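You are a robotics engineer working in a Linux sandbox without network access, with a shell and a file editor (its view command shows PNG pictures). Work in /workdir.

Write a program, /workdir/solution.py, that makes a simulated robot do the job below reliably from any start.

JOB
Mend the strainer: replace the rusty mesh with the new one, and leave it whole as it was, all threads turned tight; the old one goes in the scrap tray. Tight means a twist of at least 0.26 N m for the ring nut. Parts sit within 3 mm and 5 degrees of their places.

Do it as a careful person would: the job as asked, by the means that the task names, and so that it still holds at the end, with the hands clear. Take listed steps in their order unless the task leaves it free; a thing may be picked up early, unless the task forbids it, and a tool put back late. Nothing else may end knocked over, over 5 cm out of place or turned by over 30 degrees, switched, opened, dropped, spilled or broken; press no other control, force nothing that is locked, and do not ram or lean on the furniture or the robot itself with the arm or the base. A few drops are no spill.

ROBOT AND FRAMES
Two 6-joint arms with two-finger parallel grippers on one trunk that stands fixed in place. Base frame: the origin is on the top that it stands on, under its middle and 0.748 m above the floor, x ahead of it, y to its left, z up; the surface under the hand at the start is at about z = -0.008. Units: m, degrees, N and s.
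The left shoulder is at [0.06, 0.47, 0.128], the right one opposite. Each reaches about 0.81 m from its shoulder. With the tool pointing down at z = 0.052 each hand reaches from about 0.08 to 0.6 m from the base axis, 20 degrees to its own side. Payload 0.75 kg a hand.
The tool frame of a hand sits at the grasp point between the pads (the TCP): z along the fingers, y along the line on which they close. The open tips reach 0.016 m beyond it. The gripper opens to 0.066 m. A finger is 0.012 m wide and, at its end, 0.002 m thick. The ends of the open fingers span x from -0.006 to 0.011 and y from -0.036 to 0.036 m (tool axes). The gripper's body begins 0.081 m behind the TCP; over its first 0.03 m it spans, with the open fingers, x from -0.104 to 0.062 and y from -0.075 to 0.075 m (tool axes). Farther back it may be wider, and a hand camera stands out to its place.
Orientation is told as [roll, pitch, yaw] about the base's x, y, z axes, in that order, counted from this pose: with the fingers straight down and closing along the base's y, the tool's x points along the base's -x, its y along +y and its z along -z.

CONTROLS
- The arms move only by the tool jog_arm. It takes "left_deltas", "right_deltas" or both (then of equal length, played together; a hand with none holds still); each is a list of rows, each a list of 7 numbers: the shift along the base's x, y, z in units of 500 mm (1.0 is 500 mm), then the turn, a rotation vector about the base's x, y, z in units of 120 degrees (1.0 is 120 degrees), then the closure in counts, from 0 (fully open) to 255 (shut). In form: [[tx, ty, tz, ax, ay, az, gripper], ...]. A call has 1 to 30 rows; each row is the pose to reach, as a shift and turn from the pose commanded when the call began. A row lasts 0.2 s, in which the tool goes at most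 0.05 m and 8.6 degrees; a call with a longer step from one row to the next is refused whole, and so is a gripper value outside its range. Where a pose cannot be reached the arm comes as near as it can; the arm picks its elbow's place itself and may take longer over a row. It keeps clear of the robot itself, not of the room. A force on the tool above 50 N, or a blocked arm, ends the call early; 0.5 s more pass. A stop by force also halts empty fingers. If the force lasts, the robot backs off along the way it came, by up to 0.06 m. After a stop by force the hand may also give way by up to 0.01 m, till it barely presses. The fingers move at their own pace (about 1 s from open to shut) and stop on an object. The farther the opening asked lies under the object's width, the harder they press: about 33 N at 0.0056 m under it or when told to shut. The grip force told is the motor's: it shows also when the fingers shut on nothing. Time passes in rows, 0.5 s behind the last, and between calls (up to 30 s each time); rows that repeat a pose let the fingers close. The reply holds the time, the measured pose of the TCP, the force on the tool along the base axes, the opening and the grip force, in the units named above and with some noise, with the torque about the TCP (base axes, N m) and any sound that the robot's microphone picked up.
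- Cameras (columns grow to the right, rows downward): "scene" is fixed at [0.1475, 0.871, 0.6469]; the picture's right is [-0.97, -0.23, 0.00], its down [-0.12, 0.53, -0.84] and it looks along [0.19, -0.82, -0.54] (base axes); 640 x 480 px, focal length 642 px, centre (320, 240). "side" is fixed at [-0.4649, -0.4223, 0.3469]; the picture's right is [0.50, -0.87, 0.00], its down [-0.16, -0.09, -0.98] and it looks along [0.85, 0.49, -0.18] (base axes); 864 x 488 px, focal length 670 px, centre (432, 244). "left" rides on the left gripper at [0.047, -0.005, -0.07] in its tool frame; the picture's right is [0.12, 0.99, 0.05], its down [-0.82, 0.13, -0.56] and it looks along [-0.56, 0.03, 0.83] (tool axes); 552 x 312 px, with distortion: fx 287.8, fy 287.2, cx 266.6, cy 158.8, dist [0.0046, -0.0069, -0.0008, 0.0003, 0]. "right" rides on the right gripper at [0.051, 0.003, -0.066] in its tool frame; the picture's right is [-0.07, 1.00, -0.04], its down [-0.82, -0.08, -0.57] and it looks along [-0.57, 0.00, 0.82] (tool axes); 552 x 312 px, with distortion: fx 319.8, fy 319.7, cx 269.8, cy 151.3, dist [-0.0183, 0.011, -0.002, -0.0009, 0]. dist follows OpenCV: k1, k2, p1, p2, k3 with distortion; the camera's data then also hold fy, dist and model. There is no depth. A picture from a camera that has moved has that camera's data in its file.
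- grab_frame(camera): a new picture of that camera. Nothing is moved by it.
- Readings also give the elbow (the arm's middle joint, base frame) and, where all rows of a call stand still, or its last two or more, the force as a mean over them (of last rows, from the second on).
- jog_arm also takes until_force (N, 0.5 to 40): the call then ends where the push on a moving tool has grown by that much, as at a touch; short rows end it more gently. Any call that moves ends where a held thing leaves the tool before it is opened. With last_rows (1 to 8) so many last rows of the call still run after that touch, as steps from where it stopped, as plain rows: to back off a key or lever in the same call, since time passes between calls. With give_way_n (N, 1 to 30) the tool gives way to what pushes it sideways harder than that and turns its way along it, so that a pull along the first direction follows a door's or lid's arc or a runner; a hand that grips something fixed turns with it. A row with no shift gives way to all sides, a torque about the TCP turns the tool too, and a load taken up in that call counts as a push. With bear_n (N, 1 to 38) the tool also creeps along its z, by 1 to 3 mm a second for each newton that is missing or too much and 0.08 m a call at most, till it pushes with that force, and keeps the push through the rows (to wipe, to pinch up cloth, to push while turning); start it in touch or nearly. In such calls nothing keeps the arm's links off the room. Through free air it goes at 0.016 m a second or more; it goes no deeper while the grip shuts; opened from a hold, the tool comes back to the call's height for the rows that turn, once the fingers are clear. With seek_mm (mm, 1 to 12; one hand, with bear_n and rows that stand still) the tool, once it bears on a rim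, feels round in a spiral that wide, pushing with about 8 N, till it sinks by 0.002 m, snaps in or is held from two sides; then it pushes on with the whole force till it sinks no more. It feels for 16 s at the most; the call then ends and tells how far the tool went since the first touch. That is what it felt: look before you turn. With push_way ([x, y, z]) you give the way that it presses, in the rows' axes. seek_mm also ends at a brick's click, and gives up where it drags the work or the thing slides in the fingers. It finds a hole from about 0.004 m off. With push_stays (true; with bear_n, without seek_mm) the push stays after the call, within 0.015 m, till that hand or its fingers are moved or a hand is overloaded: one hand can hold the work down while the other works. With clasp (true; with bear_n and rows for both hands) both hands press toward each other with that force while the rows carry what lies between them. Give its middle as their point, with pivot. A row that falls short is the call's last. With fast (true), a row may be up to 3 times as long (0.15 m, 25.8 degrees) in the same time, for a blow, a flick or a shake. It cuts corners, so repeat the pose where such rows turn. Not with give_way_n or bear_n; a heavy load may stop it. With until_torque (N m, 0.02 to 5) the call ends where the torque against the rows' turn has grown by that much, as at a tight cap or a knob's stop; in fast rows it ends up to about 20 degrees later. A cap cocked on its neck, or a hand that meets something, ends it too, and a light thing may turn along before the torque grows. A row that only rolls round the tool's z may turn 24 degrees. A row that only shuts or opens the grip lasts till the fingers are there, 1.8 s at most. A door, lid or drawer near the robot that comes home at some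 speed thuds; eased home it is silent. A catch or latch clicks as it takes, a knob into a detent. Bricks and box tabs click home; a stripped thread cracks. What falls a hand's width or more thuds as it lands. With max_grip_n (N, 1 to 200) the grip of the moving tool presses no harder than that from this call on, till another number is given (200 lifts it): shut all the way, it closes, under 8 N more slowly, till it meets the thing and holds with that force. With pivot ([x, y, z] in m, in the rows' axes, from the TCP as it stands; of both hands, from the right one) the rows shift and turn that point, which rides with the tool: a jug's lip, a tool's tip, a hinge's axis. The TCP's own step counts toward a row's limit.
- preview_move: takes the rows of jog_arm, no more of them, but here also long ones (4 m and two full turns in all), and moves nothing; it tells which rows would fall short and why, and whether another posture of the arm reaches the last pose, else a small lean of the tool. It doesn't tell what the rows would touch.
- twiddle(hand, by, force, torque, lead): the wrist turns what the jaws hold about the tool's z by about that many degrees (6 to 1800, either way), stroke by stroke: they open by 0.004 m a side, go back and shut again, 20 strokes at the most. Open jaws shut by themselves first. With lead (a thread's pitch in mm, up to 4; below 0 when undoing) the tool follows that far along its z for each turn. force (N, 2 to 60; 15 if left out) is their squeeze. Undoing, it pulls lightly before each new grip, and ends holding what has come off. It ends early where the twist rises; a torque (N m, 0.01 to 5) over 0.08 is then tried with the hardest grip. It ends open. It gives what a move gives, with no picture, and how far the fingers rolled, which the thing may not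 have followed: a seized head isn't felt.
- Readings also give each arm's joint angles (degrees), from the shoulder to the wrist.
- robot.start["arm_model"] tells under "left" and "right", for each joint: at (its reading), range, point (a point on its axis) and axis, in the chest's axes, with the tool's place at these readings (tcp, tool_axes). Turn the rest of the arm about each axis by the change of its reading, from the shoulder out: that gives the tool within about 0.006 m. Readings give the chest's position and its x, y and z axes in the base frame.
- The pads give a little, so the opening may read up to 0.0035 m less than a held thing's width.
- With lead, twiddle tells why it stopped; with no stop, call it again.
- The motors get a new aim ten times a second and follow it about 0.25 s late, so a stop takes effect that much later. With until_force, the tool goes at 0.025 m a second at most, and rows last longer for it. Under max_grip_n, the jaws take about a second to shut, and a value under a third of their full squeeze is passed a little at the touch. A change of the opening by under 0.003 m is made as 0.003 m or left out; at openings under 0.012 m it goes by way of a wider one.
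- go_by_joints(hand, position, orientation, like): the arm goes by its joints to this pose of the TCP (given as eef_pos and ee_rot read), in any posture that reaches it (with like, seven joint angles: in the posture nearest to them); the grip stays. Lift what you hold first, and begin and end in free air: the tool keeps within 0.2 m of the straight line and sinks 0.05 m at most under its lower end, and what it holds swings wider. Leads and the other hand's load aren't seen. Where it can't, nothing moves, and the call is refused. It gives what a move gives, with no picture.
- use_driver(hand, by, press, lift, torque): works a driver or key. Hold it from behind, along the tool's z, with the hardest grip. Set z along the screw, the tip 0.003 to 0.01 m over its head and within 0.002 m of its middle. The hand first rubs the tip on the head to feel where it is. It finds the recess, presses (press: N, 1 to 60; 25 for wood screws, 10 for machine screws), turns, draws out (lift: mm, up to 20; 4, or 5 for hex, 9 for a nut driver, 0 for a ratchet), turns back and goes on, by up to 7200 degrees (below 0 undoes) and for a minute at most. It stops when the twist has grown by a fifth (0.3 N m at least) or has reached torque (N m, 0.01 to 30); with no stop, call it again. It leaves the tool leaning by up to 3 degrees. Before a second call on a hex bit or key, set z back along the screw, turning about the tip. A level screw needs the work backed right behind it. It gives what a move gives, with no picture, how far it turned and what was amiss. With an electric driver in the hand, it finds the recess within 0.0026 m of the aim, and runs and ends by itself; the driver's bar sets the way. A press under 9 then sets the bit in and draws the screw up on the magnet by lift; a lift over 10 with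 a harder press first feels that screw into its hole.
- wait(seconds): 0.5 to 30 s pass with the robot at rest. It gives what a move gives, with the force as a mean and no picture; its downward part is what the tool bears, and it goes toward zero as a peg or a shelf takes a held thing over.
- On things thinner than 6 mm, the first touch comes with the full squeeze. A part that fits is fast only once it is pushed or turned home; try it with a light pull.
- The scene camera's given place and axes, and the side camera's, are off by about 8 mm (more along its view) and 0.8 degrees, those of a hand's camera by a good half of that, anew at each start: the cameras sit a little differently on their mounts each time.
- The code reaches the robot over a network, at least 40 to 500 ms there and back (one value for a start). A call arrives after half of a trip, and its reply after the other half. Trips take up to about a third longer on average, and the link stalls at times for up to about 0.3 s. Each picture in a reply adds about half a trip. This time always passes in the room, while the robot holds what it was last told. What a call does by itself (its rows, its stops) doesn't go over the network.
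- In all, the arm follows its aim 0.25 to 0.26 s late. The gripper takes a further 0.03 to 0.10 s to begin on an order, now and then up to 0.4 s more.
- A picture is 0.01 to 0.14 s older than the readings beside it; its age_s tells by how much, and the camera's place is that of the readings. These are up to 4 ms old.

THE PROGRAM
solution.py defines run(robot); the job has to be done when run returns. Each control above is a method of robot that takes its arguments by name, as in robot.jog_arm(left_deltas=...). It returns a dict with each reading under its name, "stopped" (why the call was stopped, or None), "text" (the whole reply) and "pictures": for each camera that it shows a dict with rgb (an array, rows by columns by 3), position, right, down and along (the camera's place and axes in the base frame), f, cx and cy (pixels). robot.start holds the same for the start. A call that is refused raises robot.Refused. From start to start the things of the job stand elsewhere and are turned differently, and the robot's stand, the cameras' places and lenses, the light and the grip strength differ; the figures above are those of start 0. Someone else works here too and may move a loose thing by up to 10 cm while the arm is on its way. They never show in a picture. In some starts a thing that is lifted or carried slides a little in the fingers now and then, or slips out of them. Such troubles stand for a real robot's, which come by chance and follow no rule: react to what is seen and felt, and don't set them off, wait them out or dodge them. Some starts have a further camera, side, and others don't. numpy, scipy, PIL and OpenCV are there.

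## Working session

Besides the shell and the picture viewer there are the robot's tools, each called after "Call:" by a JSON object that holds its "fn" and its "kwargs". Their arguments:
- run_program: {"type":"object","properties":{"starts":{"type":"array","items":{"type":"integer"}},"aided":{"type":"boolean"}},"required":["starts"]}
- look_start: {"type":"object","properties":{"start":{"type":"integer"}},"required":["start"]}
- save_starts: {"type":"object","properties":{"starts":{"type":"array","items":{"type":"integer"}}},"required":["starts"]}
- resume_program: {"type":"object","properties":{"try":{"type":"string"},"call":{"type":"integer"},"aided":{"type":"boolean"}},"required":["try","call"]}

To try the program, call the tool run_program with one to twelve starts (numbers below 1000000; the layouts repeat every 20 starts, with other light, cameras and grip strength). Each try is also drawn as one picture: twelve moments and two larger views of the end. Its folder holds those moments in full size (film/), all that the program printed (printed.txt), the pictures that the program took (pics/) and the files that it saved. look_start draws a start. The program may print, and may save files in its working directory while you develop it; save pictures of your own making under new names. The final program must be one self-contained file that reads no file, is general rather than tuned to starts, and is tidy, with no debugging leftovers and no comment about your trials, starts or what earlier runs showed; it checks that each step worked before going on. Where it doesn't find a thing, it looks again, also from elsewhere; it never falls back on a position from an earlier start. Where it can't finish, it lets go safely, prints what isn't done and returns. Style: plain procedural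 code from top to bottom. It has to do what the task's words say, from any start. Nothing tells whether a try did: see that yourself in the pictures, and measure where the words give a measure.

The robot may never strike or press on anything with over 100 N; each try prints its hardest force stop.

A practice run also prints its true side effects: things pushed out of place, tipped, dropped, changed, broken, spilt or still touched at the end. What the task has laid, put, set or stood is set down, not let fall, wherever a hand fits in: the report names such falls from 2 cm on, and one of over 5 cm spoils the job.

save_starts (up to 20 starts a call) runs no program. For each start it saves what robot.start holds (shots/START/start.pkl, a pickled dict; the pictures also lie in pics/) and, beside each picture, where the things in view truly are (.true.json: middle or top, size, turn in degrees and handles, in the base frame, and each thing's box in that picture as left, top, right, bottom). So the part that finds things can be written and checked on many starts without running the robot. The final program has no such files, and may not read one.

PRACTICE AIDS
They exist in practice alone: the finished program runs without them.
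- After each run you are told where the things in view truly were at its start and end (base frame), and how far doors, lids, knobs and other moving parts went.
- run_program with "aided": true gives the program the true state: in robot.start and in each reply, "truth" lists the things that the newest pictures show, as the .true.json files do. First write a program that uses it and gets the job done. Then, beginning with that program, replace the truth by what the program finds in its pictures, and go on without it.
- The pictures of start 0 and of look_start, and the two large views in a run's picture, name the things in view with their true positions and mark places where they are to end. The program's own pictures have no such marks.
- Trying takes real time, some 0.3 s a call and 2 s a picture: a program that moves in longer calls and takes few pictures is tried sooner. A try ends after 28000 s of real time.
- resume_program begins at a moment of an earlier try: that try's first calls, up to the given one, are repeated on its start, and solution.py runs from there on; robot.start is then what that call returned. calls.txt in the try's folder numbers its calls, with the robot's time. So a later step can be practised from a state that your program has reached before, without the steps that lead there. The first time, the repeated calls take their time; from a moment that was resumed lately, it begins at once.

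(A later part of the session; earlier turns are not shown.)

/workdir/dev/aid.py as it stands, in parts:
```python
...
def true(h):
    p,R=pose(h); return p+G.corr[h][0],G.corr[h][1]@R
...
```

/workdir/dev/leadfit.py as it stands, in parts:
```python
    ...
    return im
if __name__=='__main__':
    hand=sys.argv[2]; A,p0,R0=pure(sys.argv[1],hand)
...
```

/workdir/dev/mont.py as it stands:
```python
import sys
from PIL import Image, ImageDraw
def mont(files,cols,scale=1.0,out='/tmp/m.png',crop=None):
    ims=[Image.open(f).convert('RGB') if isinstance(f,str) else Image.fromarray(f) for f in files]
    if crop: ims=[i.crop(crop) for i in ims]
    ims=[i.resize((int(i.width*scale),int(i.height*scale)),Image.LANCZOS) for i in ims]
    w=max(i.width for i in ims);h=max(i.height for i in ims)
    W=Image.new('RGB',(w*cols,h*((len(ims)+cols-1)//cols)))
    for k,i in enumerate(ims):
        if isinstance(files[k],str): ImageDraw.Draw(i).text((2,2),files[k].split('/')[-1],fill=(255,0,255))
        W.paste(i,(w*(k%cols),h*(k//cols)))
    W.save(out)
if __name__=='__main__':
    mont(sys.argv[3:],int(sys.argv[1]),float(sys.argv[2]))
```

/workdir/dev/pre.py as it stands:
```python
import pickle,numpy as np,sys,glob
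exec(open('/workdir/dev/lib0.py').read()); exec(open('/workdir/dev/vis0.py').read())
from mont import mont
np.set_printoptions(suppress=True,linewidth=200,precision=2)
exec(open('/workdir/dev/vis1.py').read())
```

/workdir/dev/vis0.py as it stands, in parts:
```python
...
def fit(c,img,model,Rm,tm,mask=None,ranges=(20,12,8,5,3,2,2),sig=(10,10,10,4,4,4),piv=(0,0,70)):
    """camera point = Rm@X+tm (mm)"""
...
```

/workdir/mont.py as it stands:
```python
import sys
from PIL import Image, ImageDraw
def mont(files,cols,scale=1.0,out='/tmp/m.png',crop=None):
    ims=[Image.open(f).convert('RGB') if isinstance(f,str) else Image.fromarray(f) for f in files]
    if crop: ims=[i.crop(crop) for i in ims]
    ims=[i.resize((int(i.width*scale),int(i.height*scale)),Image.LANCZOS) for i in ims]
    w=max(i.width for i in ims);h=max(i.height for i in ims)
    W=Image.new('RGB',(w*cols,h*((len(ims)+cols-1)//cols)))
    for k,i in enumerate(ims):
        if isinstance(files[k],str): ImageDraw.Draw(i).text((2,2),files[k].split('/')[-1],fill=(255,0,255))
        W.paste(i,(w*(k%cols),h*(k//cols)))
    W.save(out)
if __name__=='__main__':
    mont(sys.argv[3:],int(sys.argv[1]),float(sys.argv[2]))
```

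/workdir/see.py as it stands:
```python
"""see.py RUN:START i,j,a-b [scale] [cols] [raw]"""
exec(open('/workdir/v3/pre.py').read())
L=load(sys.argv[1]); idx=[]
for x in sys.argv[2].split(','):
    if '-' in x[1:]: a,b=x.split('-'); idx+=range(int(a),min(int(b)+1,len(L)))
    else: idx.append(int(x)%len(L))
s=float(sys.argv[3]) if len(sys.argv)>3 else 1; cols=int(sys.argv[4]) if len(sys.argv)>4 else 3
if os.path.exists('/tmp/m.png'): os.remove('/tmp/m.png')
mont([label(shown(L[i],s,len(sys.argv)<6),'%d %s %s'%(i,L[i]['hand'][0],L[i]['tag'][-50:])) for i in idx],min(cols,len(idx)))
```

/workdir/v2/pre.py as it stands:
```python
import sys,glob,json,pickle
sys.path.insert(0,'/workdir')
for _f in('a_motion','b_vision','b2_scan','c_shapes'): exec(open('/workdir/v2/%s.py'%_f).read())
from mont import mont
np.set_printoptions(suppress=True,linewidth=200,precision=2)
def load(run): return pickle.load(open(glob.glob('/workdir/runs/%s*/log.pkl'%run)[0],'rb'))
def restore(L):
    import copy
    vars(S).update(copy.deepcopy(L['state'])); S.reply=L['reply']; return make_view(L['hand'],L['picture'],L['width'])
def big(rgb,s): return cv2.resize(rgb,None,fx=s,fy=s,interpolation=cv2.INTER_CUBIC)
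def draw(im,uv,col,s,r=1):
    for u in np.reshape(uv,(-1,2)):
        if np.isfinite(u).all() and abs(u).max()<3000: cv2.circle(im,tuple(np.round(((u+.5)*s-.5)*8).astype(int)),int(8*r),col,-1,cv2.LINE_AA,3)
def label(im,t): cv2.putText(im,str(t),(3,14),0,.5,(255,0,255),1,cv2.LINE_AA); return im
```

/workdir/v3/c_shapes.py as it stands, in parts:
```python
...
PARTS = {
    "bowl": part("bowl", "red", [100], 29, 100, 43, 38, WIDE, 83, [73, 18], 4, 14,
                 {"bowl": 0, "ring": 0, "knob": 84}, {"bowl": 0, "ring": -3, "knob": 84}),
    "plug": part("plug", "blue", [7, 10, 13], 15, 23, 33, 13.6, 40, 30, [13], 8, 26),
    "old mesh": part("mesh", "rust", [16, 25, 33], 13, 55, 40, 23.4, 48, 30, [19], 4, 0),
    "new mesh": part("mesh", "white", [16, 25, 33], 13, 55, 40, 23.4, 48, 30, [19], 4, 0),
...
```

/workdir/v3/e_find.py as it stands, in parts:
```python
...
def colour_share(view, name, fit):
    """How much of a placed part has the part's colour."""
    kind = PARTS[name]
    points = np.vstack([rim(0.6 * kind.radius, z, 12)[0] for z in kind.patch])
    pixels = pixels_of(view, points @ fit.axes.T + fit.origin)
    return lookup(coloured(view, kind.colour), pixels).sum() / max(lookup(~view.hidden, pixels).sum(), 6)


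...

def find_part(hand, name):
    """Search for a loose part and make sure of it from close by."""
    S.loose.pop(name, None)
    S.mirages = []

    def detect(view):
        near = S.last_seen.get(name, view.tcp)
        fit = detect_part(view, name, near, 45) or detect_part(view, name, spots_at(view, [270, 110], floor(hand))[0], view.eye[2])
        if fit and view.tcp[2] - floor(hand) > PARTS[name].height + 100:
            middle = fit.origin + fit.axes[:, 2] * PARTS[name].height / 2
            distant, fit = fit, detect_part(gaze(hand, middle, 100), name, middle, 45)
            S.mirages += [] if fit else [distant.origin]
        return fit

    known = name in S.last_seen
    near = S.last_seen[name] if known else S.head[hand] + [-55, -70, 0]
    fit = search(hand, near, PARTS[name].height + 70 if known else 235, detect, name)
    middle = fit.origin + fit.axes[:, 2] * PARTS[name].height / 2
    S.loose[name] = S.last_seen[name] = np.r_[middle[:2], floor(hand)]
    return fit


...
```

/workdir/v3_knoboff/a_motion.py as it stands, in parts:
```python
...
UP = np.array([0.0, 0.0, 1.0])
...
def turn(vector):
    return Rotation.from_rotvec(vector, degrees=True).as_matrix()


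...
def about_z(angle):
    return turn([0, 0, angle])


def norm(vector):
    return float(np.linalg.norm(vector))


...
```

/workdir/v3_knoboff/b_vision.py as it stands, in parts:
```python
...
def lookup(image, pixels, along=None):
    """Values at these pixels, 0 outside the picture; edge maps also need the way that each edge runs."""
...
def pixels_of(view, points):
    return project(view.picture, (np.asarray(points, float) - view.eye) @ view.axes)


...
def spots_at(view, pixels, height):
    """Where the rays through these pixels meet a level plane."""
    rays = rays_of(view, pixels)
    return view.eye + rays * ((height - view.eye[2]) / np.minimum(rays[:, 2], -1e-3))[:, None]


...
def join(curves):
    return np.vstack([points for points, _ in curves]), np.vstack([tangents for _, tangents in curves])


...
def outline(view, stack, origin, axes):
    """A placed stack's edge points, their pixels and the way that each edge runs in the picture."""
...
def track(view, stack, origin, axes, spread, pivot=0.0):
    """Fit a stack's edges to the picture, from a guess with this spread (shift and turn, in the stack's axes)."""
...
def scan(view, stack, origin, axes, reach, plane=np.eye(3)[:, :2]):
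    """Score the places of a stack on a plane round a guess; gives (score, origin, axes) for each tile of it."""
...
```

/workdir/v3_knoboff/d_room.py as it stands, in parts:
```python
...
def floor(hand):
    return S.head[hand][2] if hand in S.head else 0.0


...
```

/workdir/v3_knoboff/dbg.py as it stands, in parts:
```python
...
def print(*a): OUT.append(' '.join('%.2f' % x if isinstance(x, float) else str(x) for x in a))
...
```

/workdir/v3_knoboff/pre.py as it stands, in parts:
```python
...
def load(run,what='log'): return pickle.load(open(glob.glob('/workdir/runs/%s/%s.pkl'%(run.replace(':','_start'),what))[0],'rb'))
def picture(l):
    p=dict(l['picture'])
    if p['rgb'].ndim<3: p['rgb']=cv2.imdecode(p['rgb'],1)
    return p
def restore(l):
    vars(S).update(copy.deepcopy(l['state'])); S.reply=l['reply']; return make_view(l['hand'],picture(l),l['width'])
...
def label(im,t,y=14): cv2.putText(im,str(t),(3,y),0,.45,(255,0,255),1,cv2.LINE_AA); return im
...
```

```bash
cd /workdir && cat runs/026_start1/out.txt runs/026_start3/out.txt | cut -c1-200; head -12 runs/026_start4/out.txt | cut -c1-200; python3 tr.py 026:4 10 62 head,ring | cut -c1-330
```

```text
#0 survey right t 0.00 L 0 M 0
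#1 survey left t 20.60 L 5 M 6
#2 open_up left t 30.80 L 7 M 9
palm [ 1.  -0.3 77.1]
lift bowl 11.50 -3.10 0.33 [ 0.4  0.2 -0.7] 0.17 [-1.7 -3.1  5.5]
#3 draw_plug t 271.90 L 32 M 125
lift plug 14.00 -2.80 0.31 [ 0.1  0.5 -0.4] 0.14 [-3.6 -3.6  9.3]
#4 pull_apart t 303.90 L 37 M 139
apart -25 0.28 [ 3.5 -5.7 20.7]
apart -8 0.34 [ 2.4 -1.  10.1]
apart 5 0.37 [-0.2 -2.5 -3.9]
apart 15 0.35 [  1.6  -0.  -15.5]
#5 scrap t 347.60 L 45 M 152
#6 fit_part right new mesh t 380.60 L 47 M 168
seat new mesh [-0.4  0.  58.9] 12.92
seat new mesh [-0.4 -0.6 48.3] 2.29
gauge new mesh 0.42 0.54 0.36
#7 fit_part left plug t 476.50 L 62 M 221
seat plug [ 1.  -1.2 92.4] -0.64
gauge plug 0.38 2.07 1.97
#8 fit_part left bowl t 523.40 L 68 M 245
seat bowl [ 0.4  0.  50.2] 0.17
gauge bowl 0.46 -0.10 0.99
#9 screw left t 609.50 L 83 M 287
palm [ 0.5 -0.4 77.1]
tight 0.48 0.05 2.40 46.80
#0 survey right t 0.00 L 0 M 0
#1 survey left t 31.20 L 7 M 8
#2 open_up left t 40.00 L 9 M 11
palm [ 0.2 -0.9 76.4]
lift bowl 10.60 -2.30 0.34 [ 0.   0.  -0.7] 0.12 [-0.9  2.7  7.5]
#3 draw_plug t 234.20 L 34 M 128
lift plug 11.60 -2.40 0.31 [-0.1 -0.1 -0.2] 0.19 [-2.8 -3.1  6.6]
#4 pull_apart t 261.50 L 40 M 144
apart -25 0.32 [-2.7  1.8 29.3]
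apart -8 0.34 [-2.9  0.6  9.6]
apart 5 0.33 [-0.9  0.5 -5.9]
apart 15 0.34 [ -1.3   0.  -15.2]
#5 scrap t 298.70 L 48 M 157
#6 fit_part right new mesh t 324.60 L 50 M 173
seat new mesh [ 0.2 -0.  48.3] 2.31
gauge new mesh 0.39 1.03 0.65
#7 fit_part left plug t 380.40 L 63 M 208
seat plug [ 1.1 -0.5 93.3] 0.31
gauge plug 0.33 0.70 1.05
#8 fit_part left bowl t 421.40 L 69 M 236
seat bowl [ 0.2  0.  55.4] 5.43
seat bowl [ 0.3  0.7 55.6] 5.60
seat bowl [ 1.   0.2 52.4] 2.36
gauge bowl 0.42 -0.19 0.60
#9 screw left t 546.40 L 93 M 328
palm [ 1.  -0.2 76.7]
tight 0.78 0.06 0.80 46.87
#0 survey right t 0.00 L 0 M 0
#1 survey left t 28.00 L 7 M 9
#2 open_up left t 37.40 L 9 M 12
palm [ 1.3 -0.2 76.3]
Trouble: the strainer is not where it was.
palm [-0.3  0.1 77.6]
Trouble: the strainer is not where it was.
palm [ 0.5  0.1 77. ]
Trouble: the strainer is not where it was.
END 
  File "solution.py", line 1208, in unscrew
    grip_ring(hand, -STROKE, palm + 2 + 0.6 * stroke if stroke else palm)

10 l gaze/travel/glide 231.9,54.2,239.2 y-67 F -1,4,-2 w66.0   
  L7 head 0.28 d-9.1,-7.7,0.0 a4.1,1.3; T: nut 239,8 z47 y-105 t0 T:head 239,8 z0 y-105 t0
11 l gaze/travel/glide -14.4,37.4,209.9 y-69 F 0,-1,2 w66.0   
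  L8 head 0.28 d0.0,0.0,0.0 a-0.0,-0.0; T: nut 239,8 z47 y-105 t0 T:head 239,8 z0 y-105 t0
12 l straddle/grip/nudge -14.7,37.4,209.1 y-69 F 1,-1,2 w66.0   
13 l gaze/travel/glide -14.3,37.6,209.1 y-69 F -1,2,-1 w66.0   
  L9 head 0.28 d0.0,0.0,-0.0 a0.0,-0.0; T: nut 239,8 z47 y-105 t0 T:head 239,8 z0 y-105 t0
14 l come_over/travel/glide -0.1,-0.2,182.4 y-14 F -1,2,0 w66.0   
15 l come_over/travel/glide -0.5,-0.1,179.5 y-14 F 3,-5,2 w66.0   
  L10 head 0.33 d-0.9,0.7,1.2 a0.4,0.2; T: nut 239,8 z47 y-105 t0 T:head 239,8 z0 y-105 t0
16 l hover/settle/creep 0.6,-0.4,179.3 y-13 F 2,-6,1 w66.0   
  L11 head 0.34 d0.0,0.0,-0.2 a0.0,0.0; T: nut 239,8 z47 y-105 t0 T:head 239,8 z0 y-105 t0
17 l hover/settle/glide -0.1,0.1,126.1 y-13 F -1,-0,2 w66.0   
  L12 head 0.35 d0.3,0.2,-0.1 a0.1,-0.0; T: nut 239,8 z47 y-105 t0 T:head 239,8 z0 y-105 t0
18 l hover/settle/glide -0.1,-1.1,84.8 y-13 F -0,0,2 w66.0   
19 l hover/settle/creep -0.7,1.1,83.0 y-13 F -0,0,0 w66.0    | 0.3,-0.2,84.7/-1 
  L13 head 0.37 d-0.1,0.1,1.2 a0.0,-0.1; T: nut 239,8 z47 y-105 t0 T:head 239,8 z0 y-105 t0
21 l straddle/feel/creep 1.3,-0.3,83.5 y-13 F 0,0,0 w66.0    | 0.8,-0.4,82.6/0  | -0.9,-0.0,80.8/2  | 0.2,-0.3,80.6/2  | 0.1,0.6,78.9/2  | 0.2,-0.2,77.5/2  | 1.3,-0.2,76.3/11 
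28 l unscrew/grip_ring/glide 0.1,-0.6,83.8 y-14 F 1,-2,-1 w66.0   
29 l unscrew/grip_ring/roll 0.9,-1.5,86.4 y-215 F -0,0,-1 w66.0   
  L14 head 0.32 d-0.0,-1.3,-0.1 a-1.0,1.0; T: nut 239,8 z47 y-105 t0 T:head 239,8 z0 y-105 t0
30 l hover/settle/creep 0.2,1.5,77.2 y-215 F 3,-5,0 w66.0    | -0.5,-1.3,83.1/-2  | 0.6,-0.0,79.1/0 
  L15 head 0.32 d0.4,0.2,-0.3 a-0.1,0.1; T: nut 239,8 z47 y-105 t0 T:head 239,8 z0 y-105 t0
33 l grip_ring/feel/creep -0.1,0.2,77.2 y-215 F 1,-3,0 w66.0   
34 l grip_ring/grip/nudge 0.2,0.5,77.2 y-215 F 0,-2,2 w55.1   
35 l unscrew/bear_down/nudge 0.2,0.6,77.2 y-215 F 1,-2,7 w55.1   
36 l unscrew/bear_down/nudge 0.3,0.7,77.3 y-214 F 1,-1,11 w55.1   
37 l unscrew/bear_down/nudge 0.3,0.7,77.3 y-214 F 0,-2,13 w55.1   
38 l unscrew/bear_down/nudge 0.3,0.7,77.3 y-215 F 1,-0,15 w55.1   
39 l unscrew/bear_down/nudge 0.4,0.7,77.4 y-214 F -0,-0,15 w55.1   
40 l unscrew/bear_down/nudge 0.4,0.7,77.4 y-214 F -0,1,18 w55.1   
41 l unscrew/turn_ring/roll 2.3,-0.4,77.6 y-209 F -1,5,15 w54.5    | -134 77.8 F17 T-0.09  | -126 77.8 F17 T-0.04  | -118 77.8 F18 T-0.03 
45 l unscrew/ease/nudge 2.6,0.3,77.9 y-183 F 0,1,11 w54.5   
46 l unscrew/ease/nudge 2.1,0.8,78.0 y-183 F 0,0,-1 w54.5   
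47 l unscrew/turn_ring/roll 0.4,2.4,78.7 y-84 F -5,6,7 w54.1    | 82 79.8 F6 T-0.04  | 150 79.2 F0 T-0.06 
50 l leave_ring/grip/nudge 2.3,1.8,79.3 y85 F -0,2,-1 w66.0   
51 l unscrew/grip_ring/glide 2.7,2.1,85.8 y85 F -2,4,-0 w66.0   
52 l unscrew/grip_ring/roll 3.6,1.3,85.8 y-215 F -1,2,-0 w66.0   
  L16 head 0.34 d1.3,3.2,0.0 a-0.1,-0.0; T: nut 241,11 z49 y-171 t0 T:head 241,11 z0 y-101 t0
53 l hover/settle/creep -1.3,0.3,81.4 y-215 F 2,-5,-1 w66.0    | 0.2,-1.7,84.7/-1  | 0.5,0.6,81.8/-1 
  L17 head 0.32 d0.3,0.0,0.1 a-0.0,0.0; T: nut 241,11 z49 y-171 t0 T:head 241,11 z0 y-101 t0
56 l grip_ring/feel/creep -0.3,1.7,79.3 y-215 F 3,-4,-1 w66.0   
57 l grip_ring/grip/nudge -1.3,1.5,79.1 y-215 F 3,-4,-1 w53.8   
58 l unscrew/turn_ring/roll -0.9,0.8,80.9 y-116 F 3,-4,-1 w53.8    | 50 80.1 F-0 T-0.00  | 150 80.7 F3 T-0.07 
61 l leave_ring/grip/nudge -1.7,3.3,80.7 y85 F 1,-0,-1 w66.0   
```

```bash
cd /workdir && cat > hd.py <<'EOF'
"""hd.py RUN starts: head's true path"""
exec(open('/workdir/v3/pre.py').read())
for s in sys.argv[2].split(','):
    L=load(sys.argv[1]+':'+s); last=None; print('==',s,end=' ')
    for j,l in enumerate(L):
        for t in l['truth'] or []:
            if t['name']=='strainer head':
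                x=np.array([*np.array(t['centre'][:2])*1000,t['yaw']])
                if last is None: x0=last=x
                if np.abs(x-last).max()>1.2: print('| L%d %s %s'%(j,l['tag'].split('/')[-3][:9] if l['tag'].count('/')>1 else '',','.join('%.0f'%v for v in x-x0)),end=' '); last=x
    print()
EOF
python3 hd.py 026 1,2,3,4,5,6,7,8; python3 hd.py 022 0; python3 tr.py 026:4 62 100 head,ring | cut -c1-250
```

```text
== 1 | L16 unscrew -1,1,2 | L18 unscrew -2,3,4 | L90 screw -3,2,1 | L96 screw -4,-1,-3 
== 2 | L19 unscrew -2,0,3 | L21 unscrew -3,-3,6 | L23 unscrew -6,-5,8 | L25 unscrew -8,-5,10 
== 3 | L16 unscrew 3,1,3 | L20 unscrew 1,3,3 | L22 unscrew -1,5,1 | L62 fit_part -1,7,1 | L100 screw -3,6,-1 | L102 screw -8,8,-5 | L104 screw -8,9,-7 
== 4 | L16 unscrew 2,3,4 | L18 unscrew -1,4,23 
== 5 | L14 unscrew 4,2,5 | L16 unscrew 1,4,10 | L18 unscrew 0,6,13 
== 6 | L16 unscrew 1,2,1 | L18 unscrew 2,5,4 | L20 unscrew 3,7,6 
== 7 | L15 unscrew 1,2,4 | L19 unscrew 3,5,8 | L21 unscrew 3,7,11 | L23 open_up 1,10,13 
== 8 | L19 unscrew -3,-4,3 | L21 unscrew -4,-6,25 | L23 unscrew -5,-8,30 | L26 open_up -6,-10,30 
== 0 | L28 grip_ring 1,1,4 | L31 grip_ring 3,3,7 | L104 grip_ring 5,1,5 | L107 search 4,-1,5 

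62 l unscrew/grip_ring/glide -1.3,2.6,87.1 y85 F -0,-0,-2 w66.0   
63 l unscrew/grip_ring/roll -1.5,1.1,88.9 y-215 F 1,-1,-1 w66.0   
  L18 head 0.17 d-2.8,1.2,-0.5 a0.0,-0.0; T: nut 238,12 z50 y127 t0 T:head 238,12 z0 y-82 t0
64 l hover/settle/creep 0.1,2.0,84.0 y-216 F 1,-1,0 w66.0    | 0.3,-0.2,82.5/0 
  L19 head 0.16 d0.4,0.3,0.2 a-0.1,-0.1; T: nut 238,12 z50 y127 t0 T:head 238,12 z0 y-82 t0
66 l recover/grip/nudge 0.3,-0.2,82.5 y-215 F -1,4,-1 w66.0   
67 l recover/glide -0.5,-0.6,180.7 y-215 F -1,0,-2 w66.0   
68 l straddle/grip/nudge -0.4,-0.6,181.0 y-215 F -1,1,-2 w66.0   
69 l gaze/travel/glide -14.3,37.7,211.0 y-69 F 1,-3,0 w66.0   
  L20 head 0.18 d-1.2,2.1,-3.0 a0.5,-1.3; T: nut 238,12 z50 y127 t0 T:head 238,12 z0 y-82 t0
70 l come_over/travel/glide 1.2,-0.6,181.1 y-17 F -1,3,-1 w66.0   
71 l come_over/travel/glide 0.1,0.2,178.1 y-17 F 2,-7,0 w66.0   
  L21 head 0.21 d-1.0,1.2,1.7 a0.4,0.3; T: nut 238,12 z50 y127 t0 T:head 238,12 z0 y-82 t0
72 l hover/settle/creep 0.4,-0.4,180.6 y-17 F 3,-6,2 w66.0   
  L22 head 0.22 d-0.0,-0.2,0.2 a0.0,-0.1; T: nut 238,12 z50 y127 t0 T:head 238,12 z0 y-82 t0
73 l hover/settle/glide 0.5,0.6,125.3 y-17 F 0,-1,1 w66.0   
  L23 head 0.19 d0.4,0.7,-0.0 a0.0,-0.1; T: nut 238,12 z50 y127 t0 T:head 238,12 z0 y-82 t0
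74 l hover/settle/glide 0.5,-0.2,84.7 y-17 F -0,-2,1 w66.0   
  L24 head 0.17 d0.1,0.2,0.2 a0.2,-0.1; T: nut 238,12 z50 y127 t0 T:head 238,12 z0 y-82 t0
75 l straddle/feel/creep 0.3,0.5,82.8 y-17 F -2,5,-1 w66.0    | -0.3,0.4,80.9/1  | -0.1,-0.2,79.8/1  | -0.6,0.3,77.7/8 
79 l straddle/feel/nudge -0.3,0.1,77.6 y-18 F 1,-4,11 w66.0   
80 l unscrew/grip_ring/glide -0.6,0.2,83.6 y-17 F 0,-1,-2 w66.0   
81 l unscrew/grip_ring/roll 1.5,-0.9,87.2 y-215 F 2,-4,0 w66.0   
  L25 head 0.14 d-1.2,0.4,-0.2 a-0.1,-0.3; T: nut 238,12 z50 y127 t0 T:head 238,12 z0 y-82 t0
82 l recover/grip/nudge 1.6,-1.0,87.2 y-215 F 1,-4,-1 w66.0   
83 l recover/glide 2.2,-0.9,181.9 y-215 F -1,0,-2 w66.0   
84 l straddle/grip/nudge 2.2,-0.8,182.0 y-215 F 0,-0,-2 w66.0   
85 l gaze/travel/glide -13.9,36.6,211.4 y-69 F 2,-4,1 w66.0   
  L26 head 0.19 d1.1,-2.2,-1.4 a-0.6,-0.0; T: nut 238,12 z50 y127 t0 T:head 238,12 z0 y-82 t0
86 l come_over/travel/glide 0.2,-1.1,181.5 y-3 F -2,5,-2 w66.0   
87 l come_over/travel/glide 0.6,-0.0,179.5 y-3 F 2,-6,2 w66.0   
  L27 head 0.23 d-0.9,1.2,0.4 a0.5,0.3; T: nut 238,12 z50 y127 t0 T:head 238,12 z0 y-82 t0
88 l hover/settle/creep -0.5,0.4,179.6 y-3 F 3,-6,2 w66.0   
  L28 head 0.24 d-0.3,-0.1,1.0 a-0.1,0.0; T: nut 238,12 z50 y127 t0 T:head 238,12 z0 y-82 t0
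89 l hover/settle/glide 0.9,0.9,125.2 y-3 F 0,-1,1 w66.0   
  L29 head 0.21 d0.4,0.4,-0.1 a0.1,-0.2; T: nut 238,12 z50 y127 t0 T:head 238,12 z0 y-82 t0
90 l hover/settle/glide 0.8,0.1,85.5 y-3 F -0,-1,1 w66.0   
  L30 head 0.17 d0.1,0.1,1.0 a0.0,0.0; T: nut 238,12 z50 y127 t0 T:head 238,12 z0 y-82 t0
91 l straddle/feel/creep 0.4,-0.1,82.6 y-3 F 0,-2,2 w66.0    | -0.6,-0.5,81.6/2  | 0.1,0.0,79.8/1  | 0.5,0.3,78.1/1  | 0.6,0.1,77.0/4  | 0.5,0.1,77.0/5  | 0.5,0.1,77.0/6 
98 l unscrew/grip_ring/glide -0.4,-0.4,82.4 y-3 F -0,1,-1 w66.0   
99 l unscrew/grip_ring/roll 0.1,-0.5,85.6 y-215 F -0,-0,-1 w66.0   
```

```bash
cd /workdir && grep -v '^apart' runs/026_start2/out.txt | head -14| cut -c1-200; python3 see.py 026:2 52-66 0.62 5
```

```text
#0 survey right t 0.00 L 0 M 0
#1 survey left t 30.50 L 9 M 13
#2 open_up right t 38.30 L 11 M 16
palm [ 0.7  0.5 76.4]
lift bowl 9.40 -3.50 0.33 [ 0.9  0.2 -0.7] 0.21 [-1.6  4.1  7. ]
#3 draw_plug t 237.20 L 37 M 143
lift plug 10.90 -2.70 0.27 [-0.3  0.3  0.2] 0.22 [-1.   5.   7.4]
#4 pull_apart t 273.20 L 43 M 168
#5 scrap t 310.70 L 51 M 181
#6 fit_part right new mesh t 335.50 L 53 M 197
Trouble: the new mesh lies.
Trouble: the strainer is nowhere to be seen.
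Trouble: the strainer is nowhere to be seen.
END 
```

View /tmp/m.png

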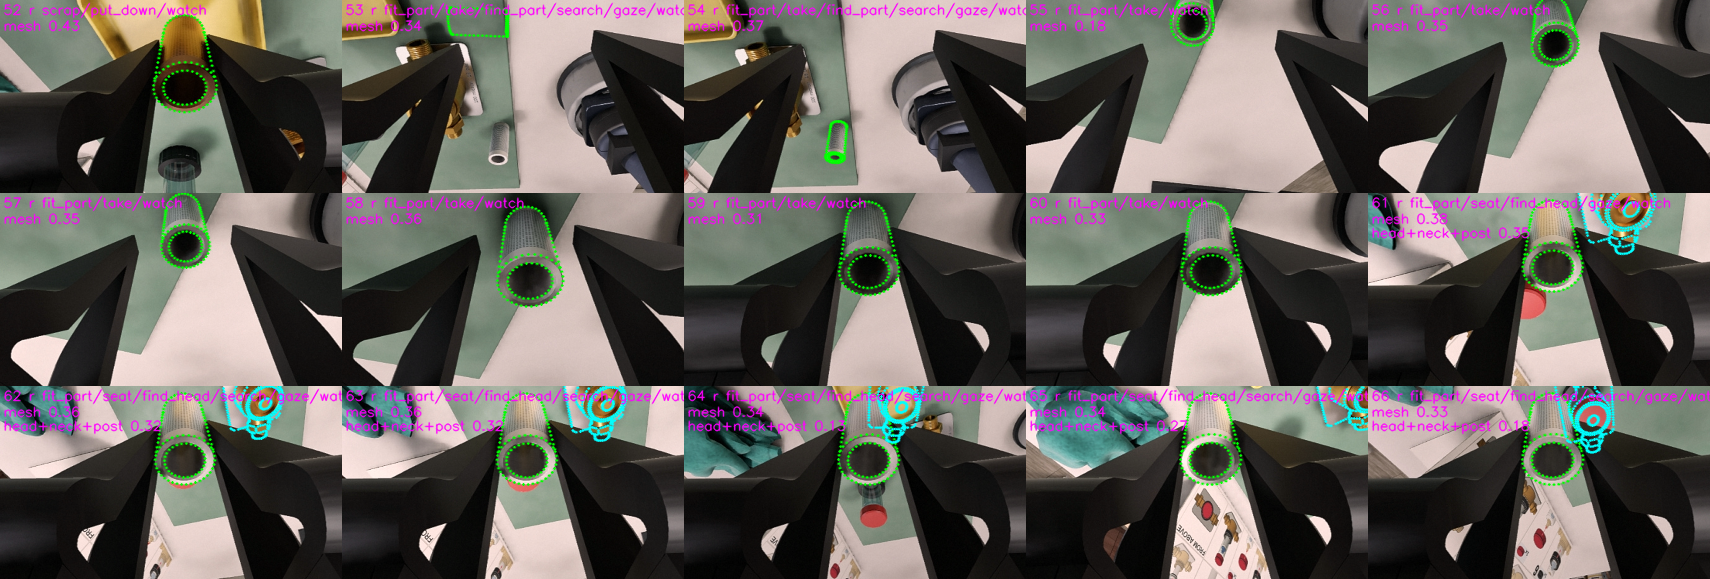

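```bash
cd /workdir && cat > st.py <<'EOF'
exec(open('/workdir/v3/pre.py').read())
import collections
D=collections.defaultdict(list)
for d in sorted(sum([glob.glob('/workdir/runs/%s_*'%r) for r in sys.argv[1].split(',')],[])):
    L=pickle.load(open(d+'/log.pkl','rb'))
    for j,l in enumerate(L):
        best={}
        for f in l['fits']:
            k=(f['by'],'+'.join(f['stack']),l['state']['held'][l['hand']].name if l['state']['held'][l['hand']] else '')
            if k not in best or f['score']>best[k]['score']: best[k]=f
        for k,f in best.items(): D[k].append((f['score'],f['seen'],d.split('/')[-1].replace('_start',':')+'/%d'%j))
for k,v in sorted(D.items()):
    v.sort(); a=np.array([x[:2] for x in v]); print(*k,len(v),'score',' '.join('%.2f'%x for x in np.percentile(a[:,0],[0,5,25,50,100])),'seen',' '.join('%.2f'%x for x in np.percentile(a[:,1],[0,50])),[x[2] for x in v[:2]])
EOF
python3 st.py 026; python3 see.py 026:5 48-50,1-3 0.62 3
```

```text
best_fit bowl+ring+knob  2 score 0.35 0.35 0.36 0.36 0.36 seen 1.00 1.00 ['026:1/68', '026:3/69']
best_fit head+neck+post new mesh 27 score 0.10 0.10 0.12 0.16 0.32 seen 0.27 0.50 ['026:2/85', '026:2/69']
best_fit head+ring+bowl+knob  20 score 0.25 0.26 0.29 0.30 0.36 seen 0.21 1.00 ['026:8/0', '026:8/1']
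best_fit mesh  33 score 0.18 0.23 0.30 0.35 0.45 seen 0.63 1.00 ['026:3/3', '026:2/7']
best_fit mesh+plug  6 score 0.30 0.30 0.31 0.31 0.36 seen 0.63 1.00 ['026:5/39', '026:7/40']
detect_head head+neck+post new mesh 30 score 0.06 0.08 0.11 0.13 0.32 seen 0.23 0.49 ['026:2/74', '026:2/90']
detect_head head+ring+bowl+knob  20 score 0.25 0.26 0.29 0.30 0.36 seen 0.21 1.00 ['026:8/0', '026:8/1']
find_head head+neck+mesh plug 2 score 0.32 0.32 0.32 0.32 0.32 seen 0.91 0.95 ['026:3/63', '026:1/62']
find_head head+neck+mesh+plug  9 score 0.18 0.18 0.20 0.31 0.35 seen 0.73 0.99 ['026:8/68', '026:8/73']
find_head head+neck+mesh+plug bowl 2 score 0.31 0.31 0.31 0.31 0.31 seen 0.65 0.77 ['026:3/76', '026:1/75']
find_head head+neck+post new mesh 6 score 0.17 0.20 0.29 0.31 0.35 seen 0.39 0.68 ['026:7/56', '026:1/54']
find_head head+ring+bowl+knob  38 score 0.18 0.21 0.29 0.31 0.38 seen 0.66 1.00 ['026:4/20', '026:4/26']
follow bowl+ring+knob  8 score 0.36 0.36 0.37 0.37 0.38 seen 0.56 1.00 ['026:1/71', '026:1/70']
follow mesh  20 score 0.18 0.32 0.36 0.38 0.42 seen 0.79 1.00 ['026:2/55', '026:1/51']
gauge knob  2 score 0.42 0.42 0.43 0.44 0.46 seen 1.00 1.00 ['026:3/92', '026:1/82']
gauge mesh  2 score 0.39 0.39 0.40 0.41 0.42 seen 1.00 1.00 ['026:3/62', '026:1/61']
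gauge plug  2 score 0.33 0.33 0.34 0.35 0.38 seen 1.00 1.00 ['026:3/68', '026:1/67']
lift_off head bowl 7 score 0.32 0.32 0.33 0.34 0.34 seen 0.35 0.62 ['026:6/31', '026:1/30']
lift_off head plug 6 score 0.27 0.28 0.30 0.31 0.34 seen 0.20 0.80 ['026:2/42', '026:6/37']
pull_apart mesh+plug  24 score 0.28 0.31 0.33 0.34 0.37 seen 0.76 1.00 ['026:1/39', '026:7/41']
sight_head head+neck+mesh  2 score 0.37 0.37 0.37 0.37 0.37 seen 0.72 0.73 ['026:3/62', '026:1/61']
sight_head head+neck+mesh plug 10 score 0.31 0.32 0.32 0.32 0.34 seen 0.72 0.83 ['026:1/65', '026:1/63']
sight_head head+neck+mesh+plug  35 score 0.15 0.16 0.31 0.32 0.35 seen 0.56 0.93 ['026:8/70', '026:8/74']
sight_head head+neck+mesh+plug bowl 23 score 0.30 0.30 0.31 0.34 0.36 seen 0.37 0.50 ['026:3/77', '026:1/78']
sight_head head+neck+post new mesh 23 score 0.18 0.18 0.25 0.36 0.39 seen 0.40 0.53 ['026:7/56', '026:7/61']
sight_head head+ring+bowl+knob  237 score 0.14 0.19 0.31 0.32 0.39 seen 0.30 0.67 ['026:8/39', '026:4/25']
watch bowl+ring+knob bowl 41 score 0.29 0.30 0.32 0.35 0.41 seen 0.31 0.39 ['026:1/81', '026:5/31']
watch mesh new mesh 65 score 0.31 0.32 0.34 0.36 0.41 seen 0.68 0.70 ['026:2/59', '026:7/60']
watch mesh old mesh 18 score 0.33 0.34 0.38 0.39 0.44 seen 0.64 0.67 ['026:2/51', '026:7/47']
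watch plug plug 22 score 0.30 0.31 0.32 0.33 0.40 seen 0.45 0.47 ['026:3/65', '026:3/64']
watch plug+mesh plug 6 score 0.29 0.29 0.31 0.32 0.36 seen 0.65 0.68 ['026:5/38', '026:7/39']
```

View /tmp/m.png

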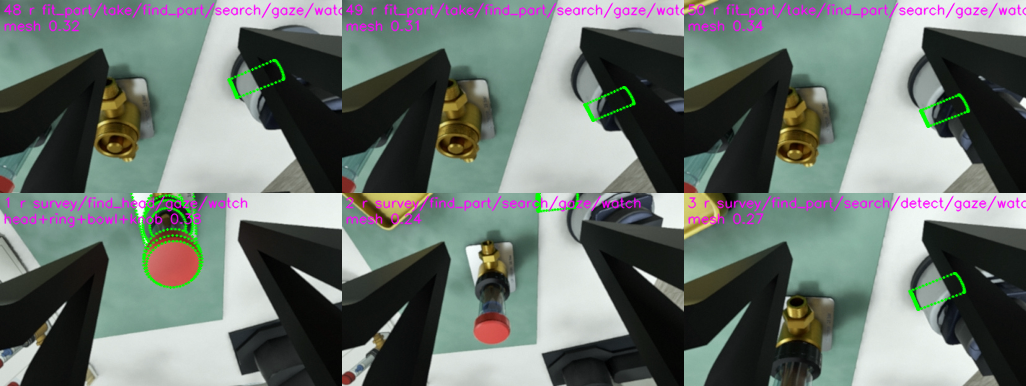

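```bash
cd /workdir && python3 - <<'EOF'
exec(open('/workdir/v3/pre.py').read())
ims=[]
for r in ('021:49','021:52'):
    L=load(r); print(r,len(L),[l['tag'][-30:] for l in L[:8]])
    ims+=[label(picture(l)['rgb'].copy(),'%s %d'%(r,i)) for i,l in list(enumerate(L))[1:5]]
for s in (9,12):
    st=pickle.load(open('shots/%d/start.pkl'%s,'rb')); im=st['pictures']['scene']['rgb']; ims.append(cv2.resize(im[190:346,340:616],(552,312)))
mont(ims,3)
import json
for s in range(40):
    for f in glob.glob('shots/%d/pics/*.true.json'%s):
        t=json.load(open(f)); t=t if isinstance(t,list) else t.get('things',t)
        m=[x for x in t if x['name']=='new mesh']
        if m and m[0].get('tilt',0)>5: print(s,m[0]); break
EOF
```

```text
021:49 8 ['', '', '', '', '', '', '', '']
021:52 8 ['', '', '', '', '', '', '', '']
9 {'name': 'new mesh', 'centre': [0.042, -0.104, 0.01], 'size': [0.025, 0.025, 0.055], 'yaw': 78.0, 'tilt': 90, 'foot_top_z': [-0.005, 0.025], 'box': [407, 325, 435, 341]}
12 {'name': 'new mesh', 'centre': [0.007, -0.101, 0.009], 'size': [0.025, 0.025, 0.055], 'yaw': 77.0, 'tilt': 90, 'foot_top_z': [-0.006, 0.025], 'box': [402, 326, 429, 343]}
29 {'name': 'new mesh', 'centre': [0.043, -0.104, 0.01], 'size': [0.025, 0.025, 0.055], 'yaw': 79.0, 'tilt': 90, 'foot_top_z': [-0.005, 0.025], 'box': [419, 327, 444, 346]}
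32 {'name': 'new mesh', 'centre': [0.002, -0.092, 0.009], 'size': [0.025, 0.025, 0.055], 'yaw': -99.0, 'tilt': 90, 'foot_top_z': [-0.006, 0.025], 'box': [405, 330, 431, 347]}
```

View /tmp/m.png

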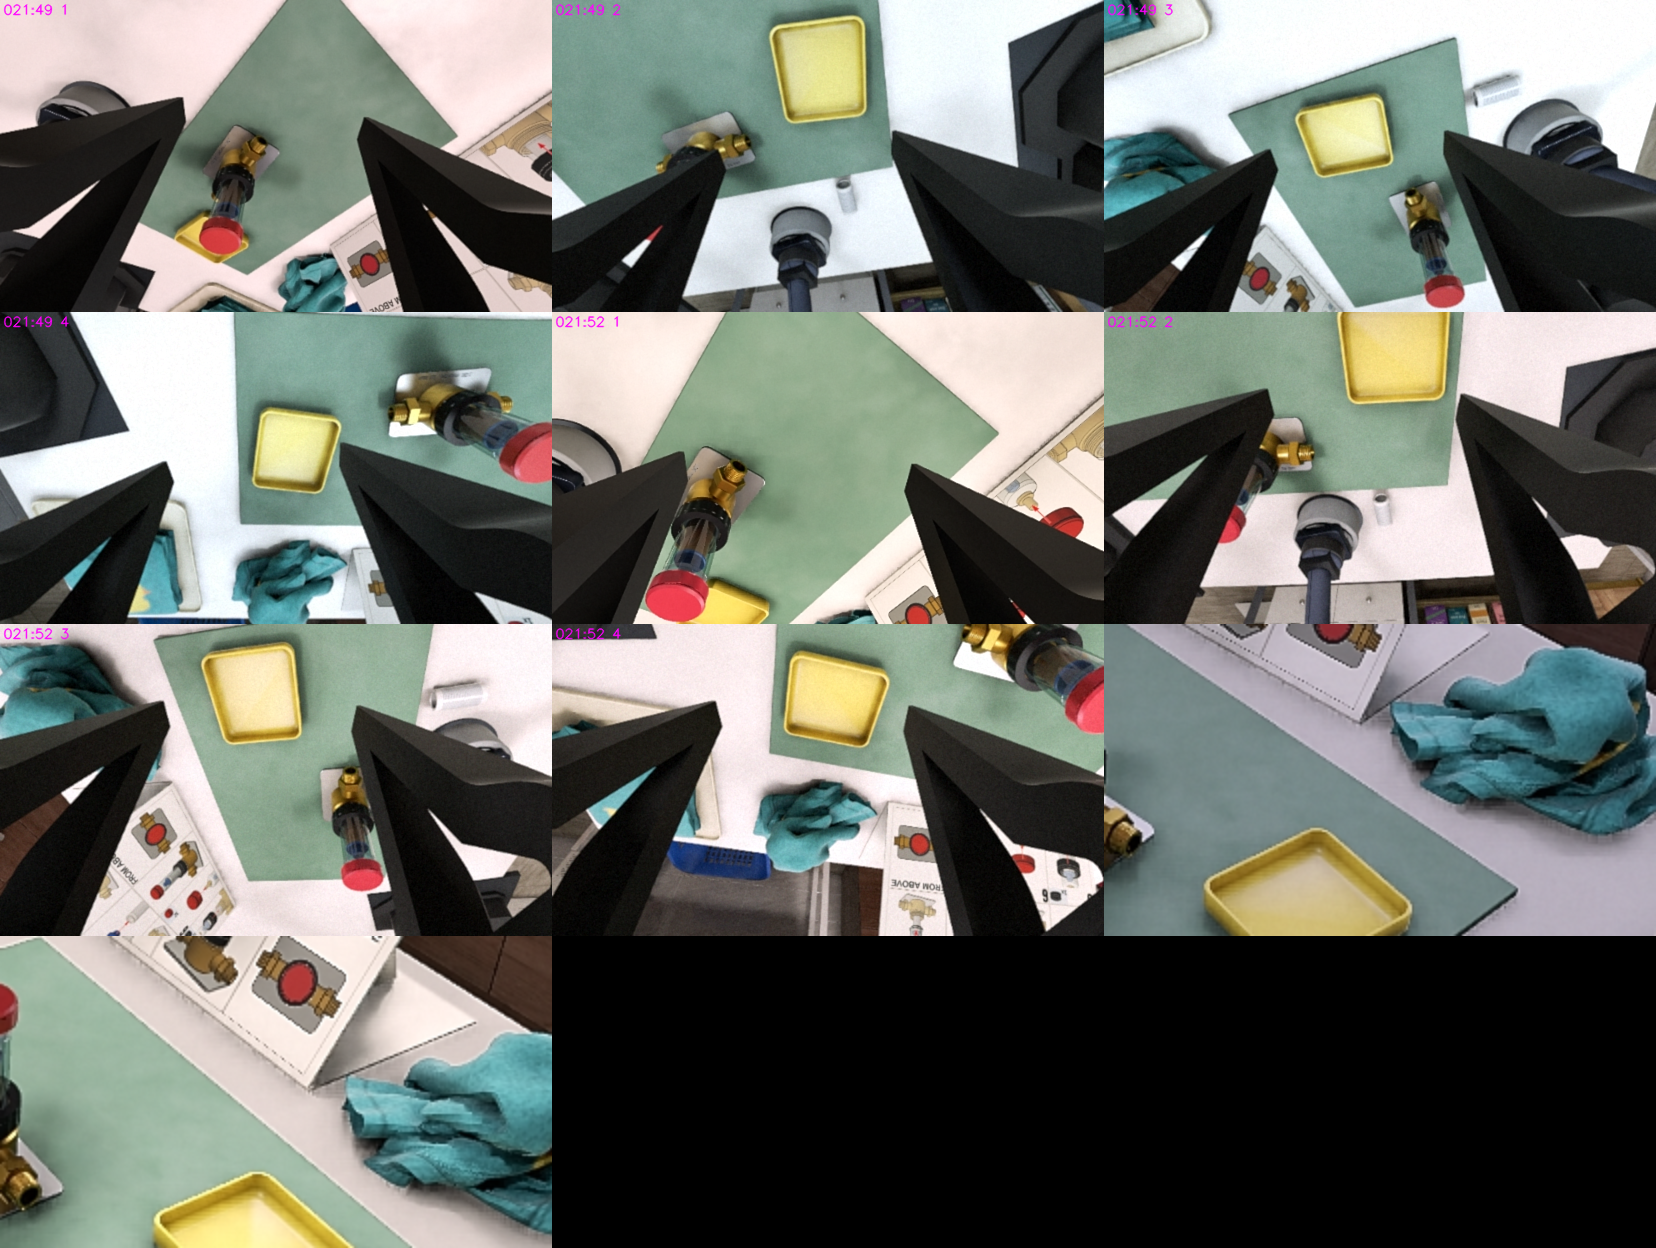

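```bash
cd /workdir && cat > xp_det.py <<'EOF'
exec(open('/workdir/v3/pre.py').read())
import multiprocessing as mp
cv2.setNumThreads(1)
def feats(view,fit):
    kind=PARTS['new mesh']
    points,pixels,along=outline(view,kind.stack,fit.origin,fit.axes)
    e=lookup(view.edges,pixels,along); seen=lookup(~view.hidden,pixels)
    loc=(points-fit.origin)@fit.axes; side=np.cross(fit.axes[:,2],view.eye-fit.origin); s=(points-fit.origin)@side
    g=np.where(loc[:,2]<2,0,np.where(loc[:,2]>53,1,np.where(s>0,2,3)))
    sides=[(e*seen)[g==k].mean() if (g==k).any() else 0 for k in range(4)]
    return sides
def one(a):
    r,i,true=a; l=load(r)[i]; v=restore(l); hand=v.hand; kind=PARTS['new mesh']
    ground=spots_at(v,[270,110],floor(hand))[0]; reach=v.eye[2]; out=[]
    poses=[about_z(yaw)@turn([0,90,0]) for yaw in range(0,180,12)]
    for lying,places,spread in ((0,scan(v,kind.stack,ground,np.eye(3),reach),(2,2,3,1,1,.01)),(1,[e for axes in poses for e in scan(v,kind.stack,ground+8*UP-27*axes[:,2],axes,reach)],(4,2,2,4,1,.01))):
        for k,(sc,o,ax) in enumerate(sorted(places,key=lambda e:-e[0])[:8 if not lying else 30]):
            f=track(v,kind.stack,o,ax,spread,27.5); mid=f.origin+27.5*f.axes[:,2]
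            if f.score>.1 and f.seen>.6: out.append(dict(r=r,i=i,lying=lying,rank=k,scan=sc,score=f.score,seen=f.seen,col=colour_share(v,'new mesh',f),sides=feats(v,f),mid=mid,err=norm((mid-true)[:2]),origin=f.origin,axes=f.axes))
    return r,i,bool(lookup(~v.hidden,pixels_of(v,[true]))[0]),out
if __name__=='__main__':
    jobs=[]
    for d in sorted(glob.glob('runs/021_*')+glob.glob('runs/026_*')):
        r=d[5:].replace('_start',':'); L=load(r)
        T=[np.array(t['centre'])*1000 for l in L[:12] for t in l['truth'] or [] if t['name']=='new mesh']
        if T: jobs+=[(r,i,T[0]) for i,l in enumerate(L) if l['hand']=='right' and (r[:3]=='021' and i<5 or 'find_part' in l['tag'])]
    print(len(jobs))
    with mp.Pool(2) as p: pickle.dump(p.map(one,jobs,1),open('/tmp/det.pkl','wb'))
EOF
time OMP_NUM_THREADS=1 OPENBLAS_NUM_THREADS=1 python3 xp_det.py; python3 - <<'EOF'
import pickle,numpy as np
np.set_printoptions(suppress=True,precision=2)
for r,i,vis,out in pickle.load(open('/tmp/det.pkl','rb')):
    out=[o for o in out if o['col']>.6 and o['score']>.13]
    s=''
    for name,sel in (('T',[o for o in out if o['err']<30 and o['lying']==(r[-2:] in('49','52'))]),('Fu',[o for o in out if o['err']>30 and not o['lying']]),('Fl',[o for o in out if o['err']>30 and o['lying']])):
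        if sel:
            o=max(sel,key=lambda o:min(o['sides'])); s+=' | %s r%d %.2f s%.1f c%.1f m%.2f'%(name,o['rank'],o['score'],o['seen'],o['col'],min(o['sides']))+('' if name=='T' else ' %.0f,%.0f'%tuple(o['mid'][:2]))
    if s or vis: print(r,i,int(vis),s)
EOF
```

```text
81multiprocessing.pool.RemoteTraceback: 
"""
Traceback (most recent call last):
  File "/workdir/xp_det.py", line 13, in one
    r,i,true=a; l=load(r)[i]; v=restore(l); hand=v.hand; kind=PARTS['new mesh']
                                ~~~~~~~^^^
  File "<string>", line 12, in restore
  File "/workdir/v3/b_vision.py", line 134, in make_view
    image=image, edges=edge_maps(image), tints=tints_of(picture) - S.white[hand])
                                                                   ^^^^^^^
AttributeError: 'types.SimpleNamespace' object has no attribute 'white'
"""

The above exception was the direct cause of the following exception:

Traceback (most recent call last):
  File "/workdir/xp_det.py", line 28, in <module>
    with mp.Pool(2) as p: pickle.dump(p.map(one,jobs,1),open('/tmp/det.pkl','wb'))
                                      ~~~~~^^^^^^^^^^^^
AttributeError: 'types.SimpleNamespace' object has no attribute 'white'

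real	1m3.294s
user	2m2.737s
sys	0m0.841s
Traceback (most recent call last):
  File "<stdin>", line 3, in <module>
FileNotFoundError: [Errno 2] No such file or directory: '/tmp/det.pkl'
```

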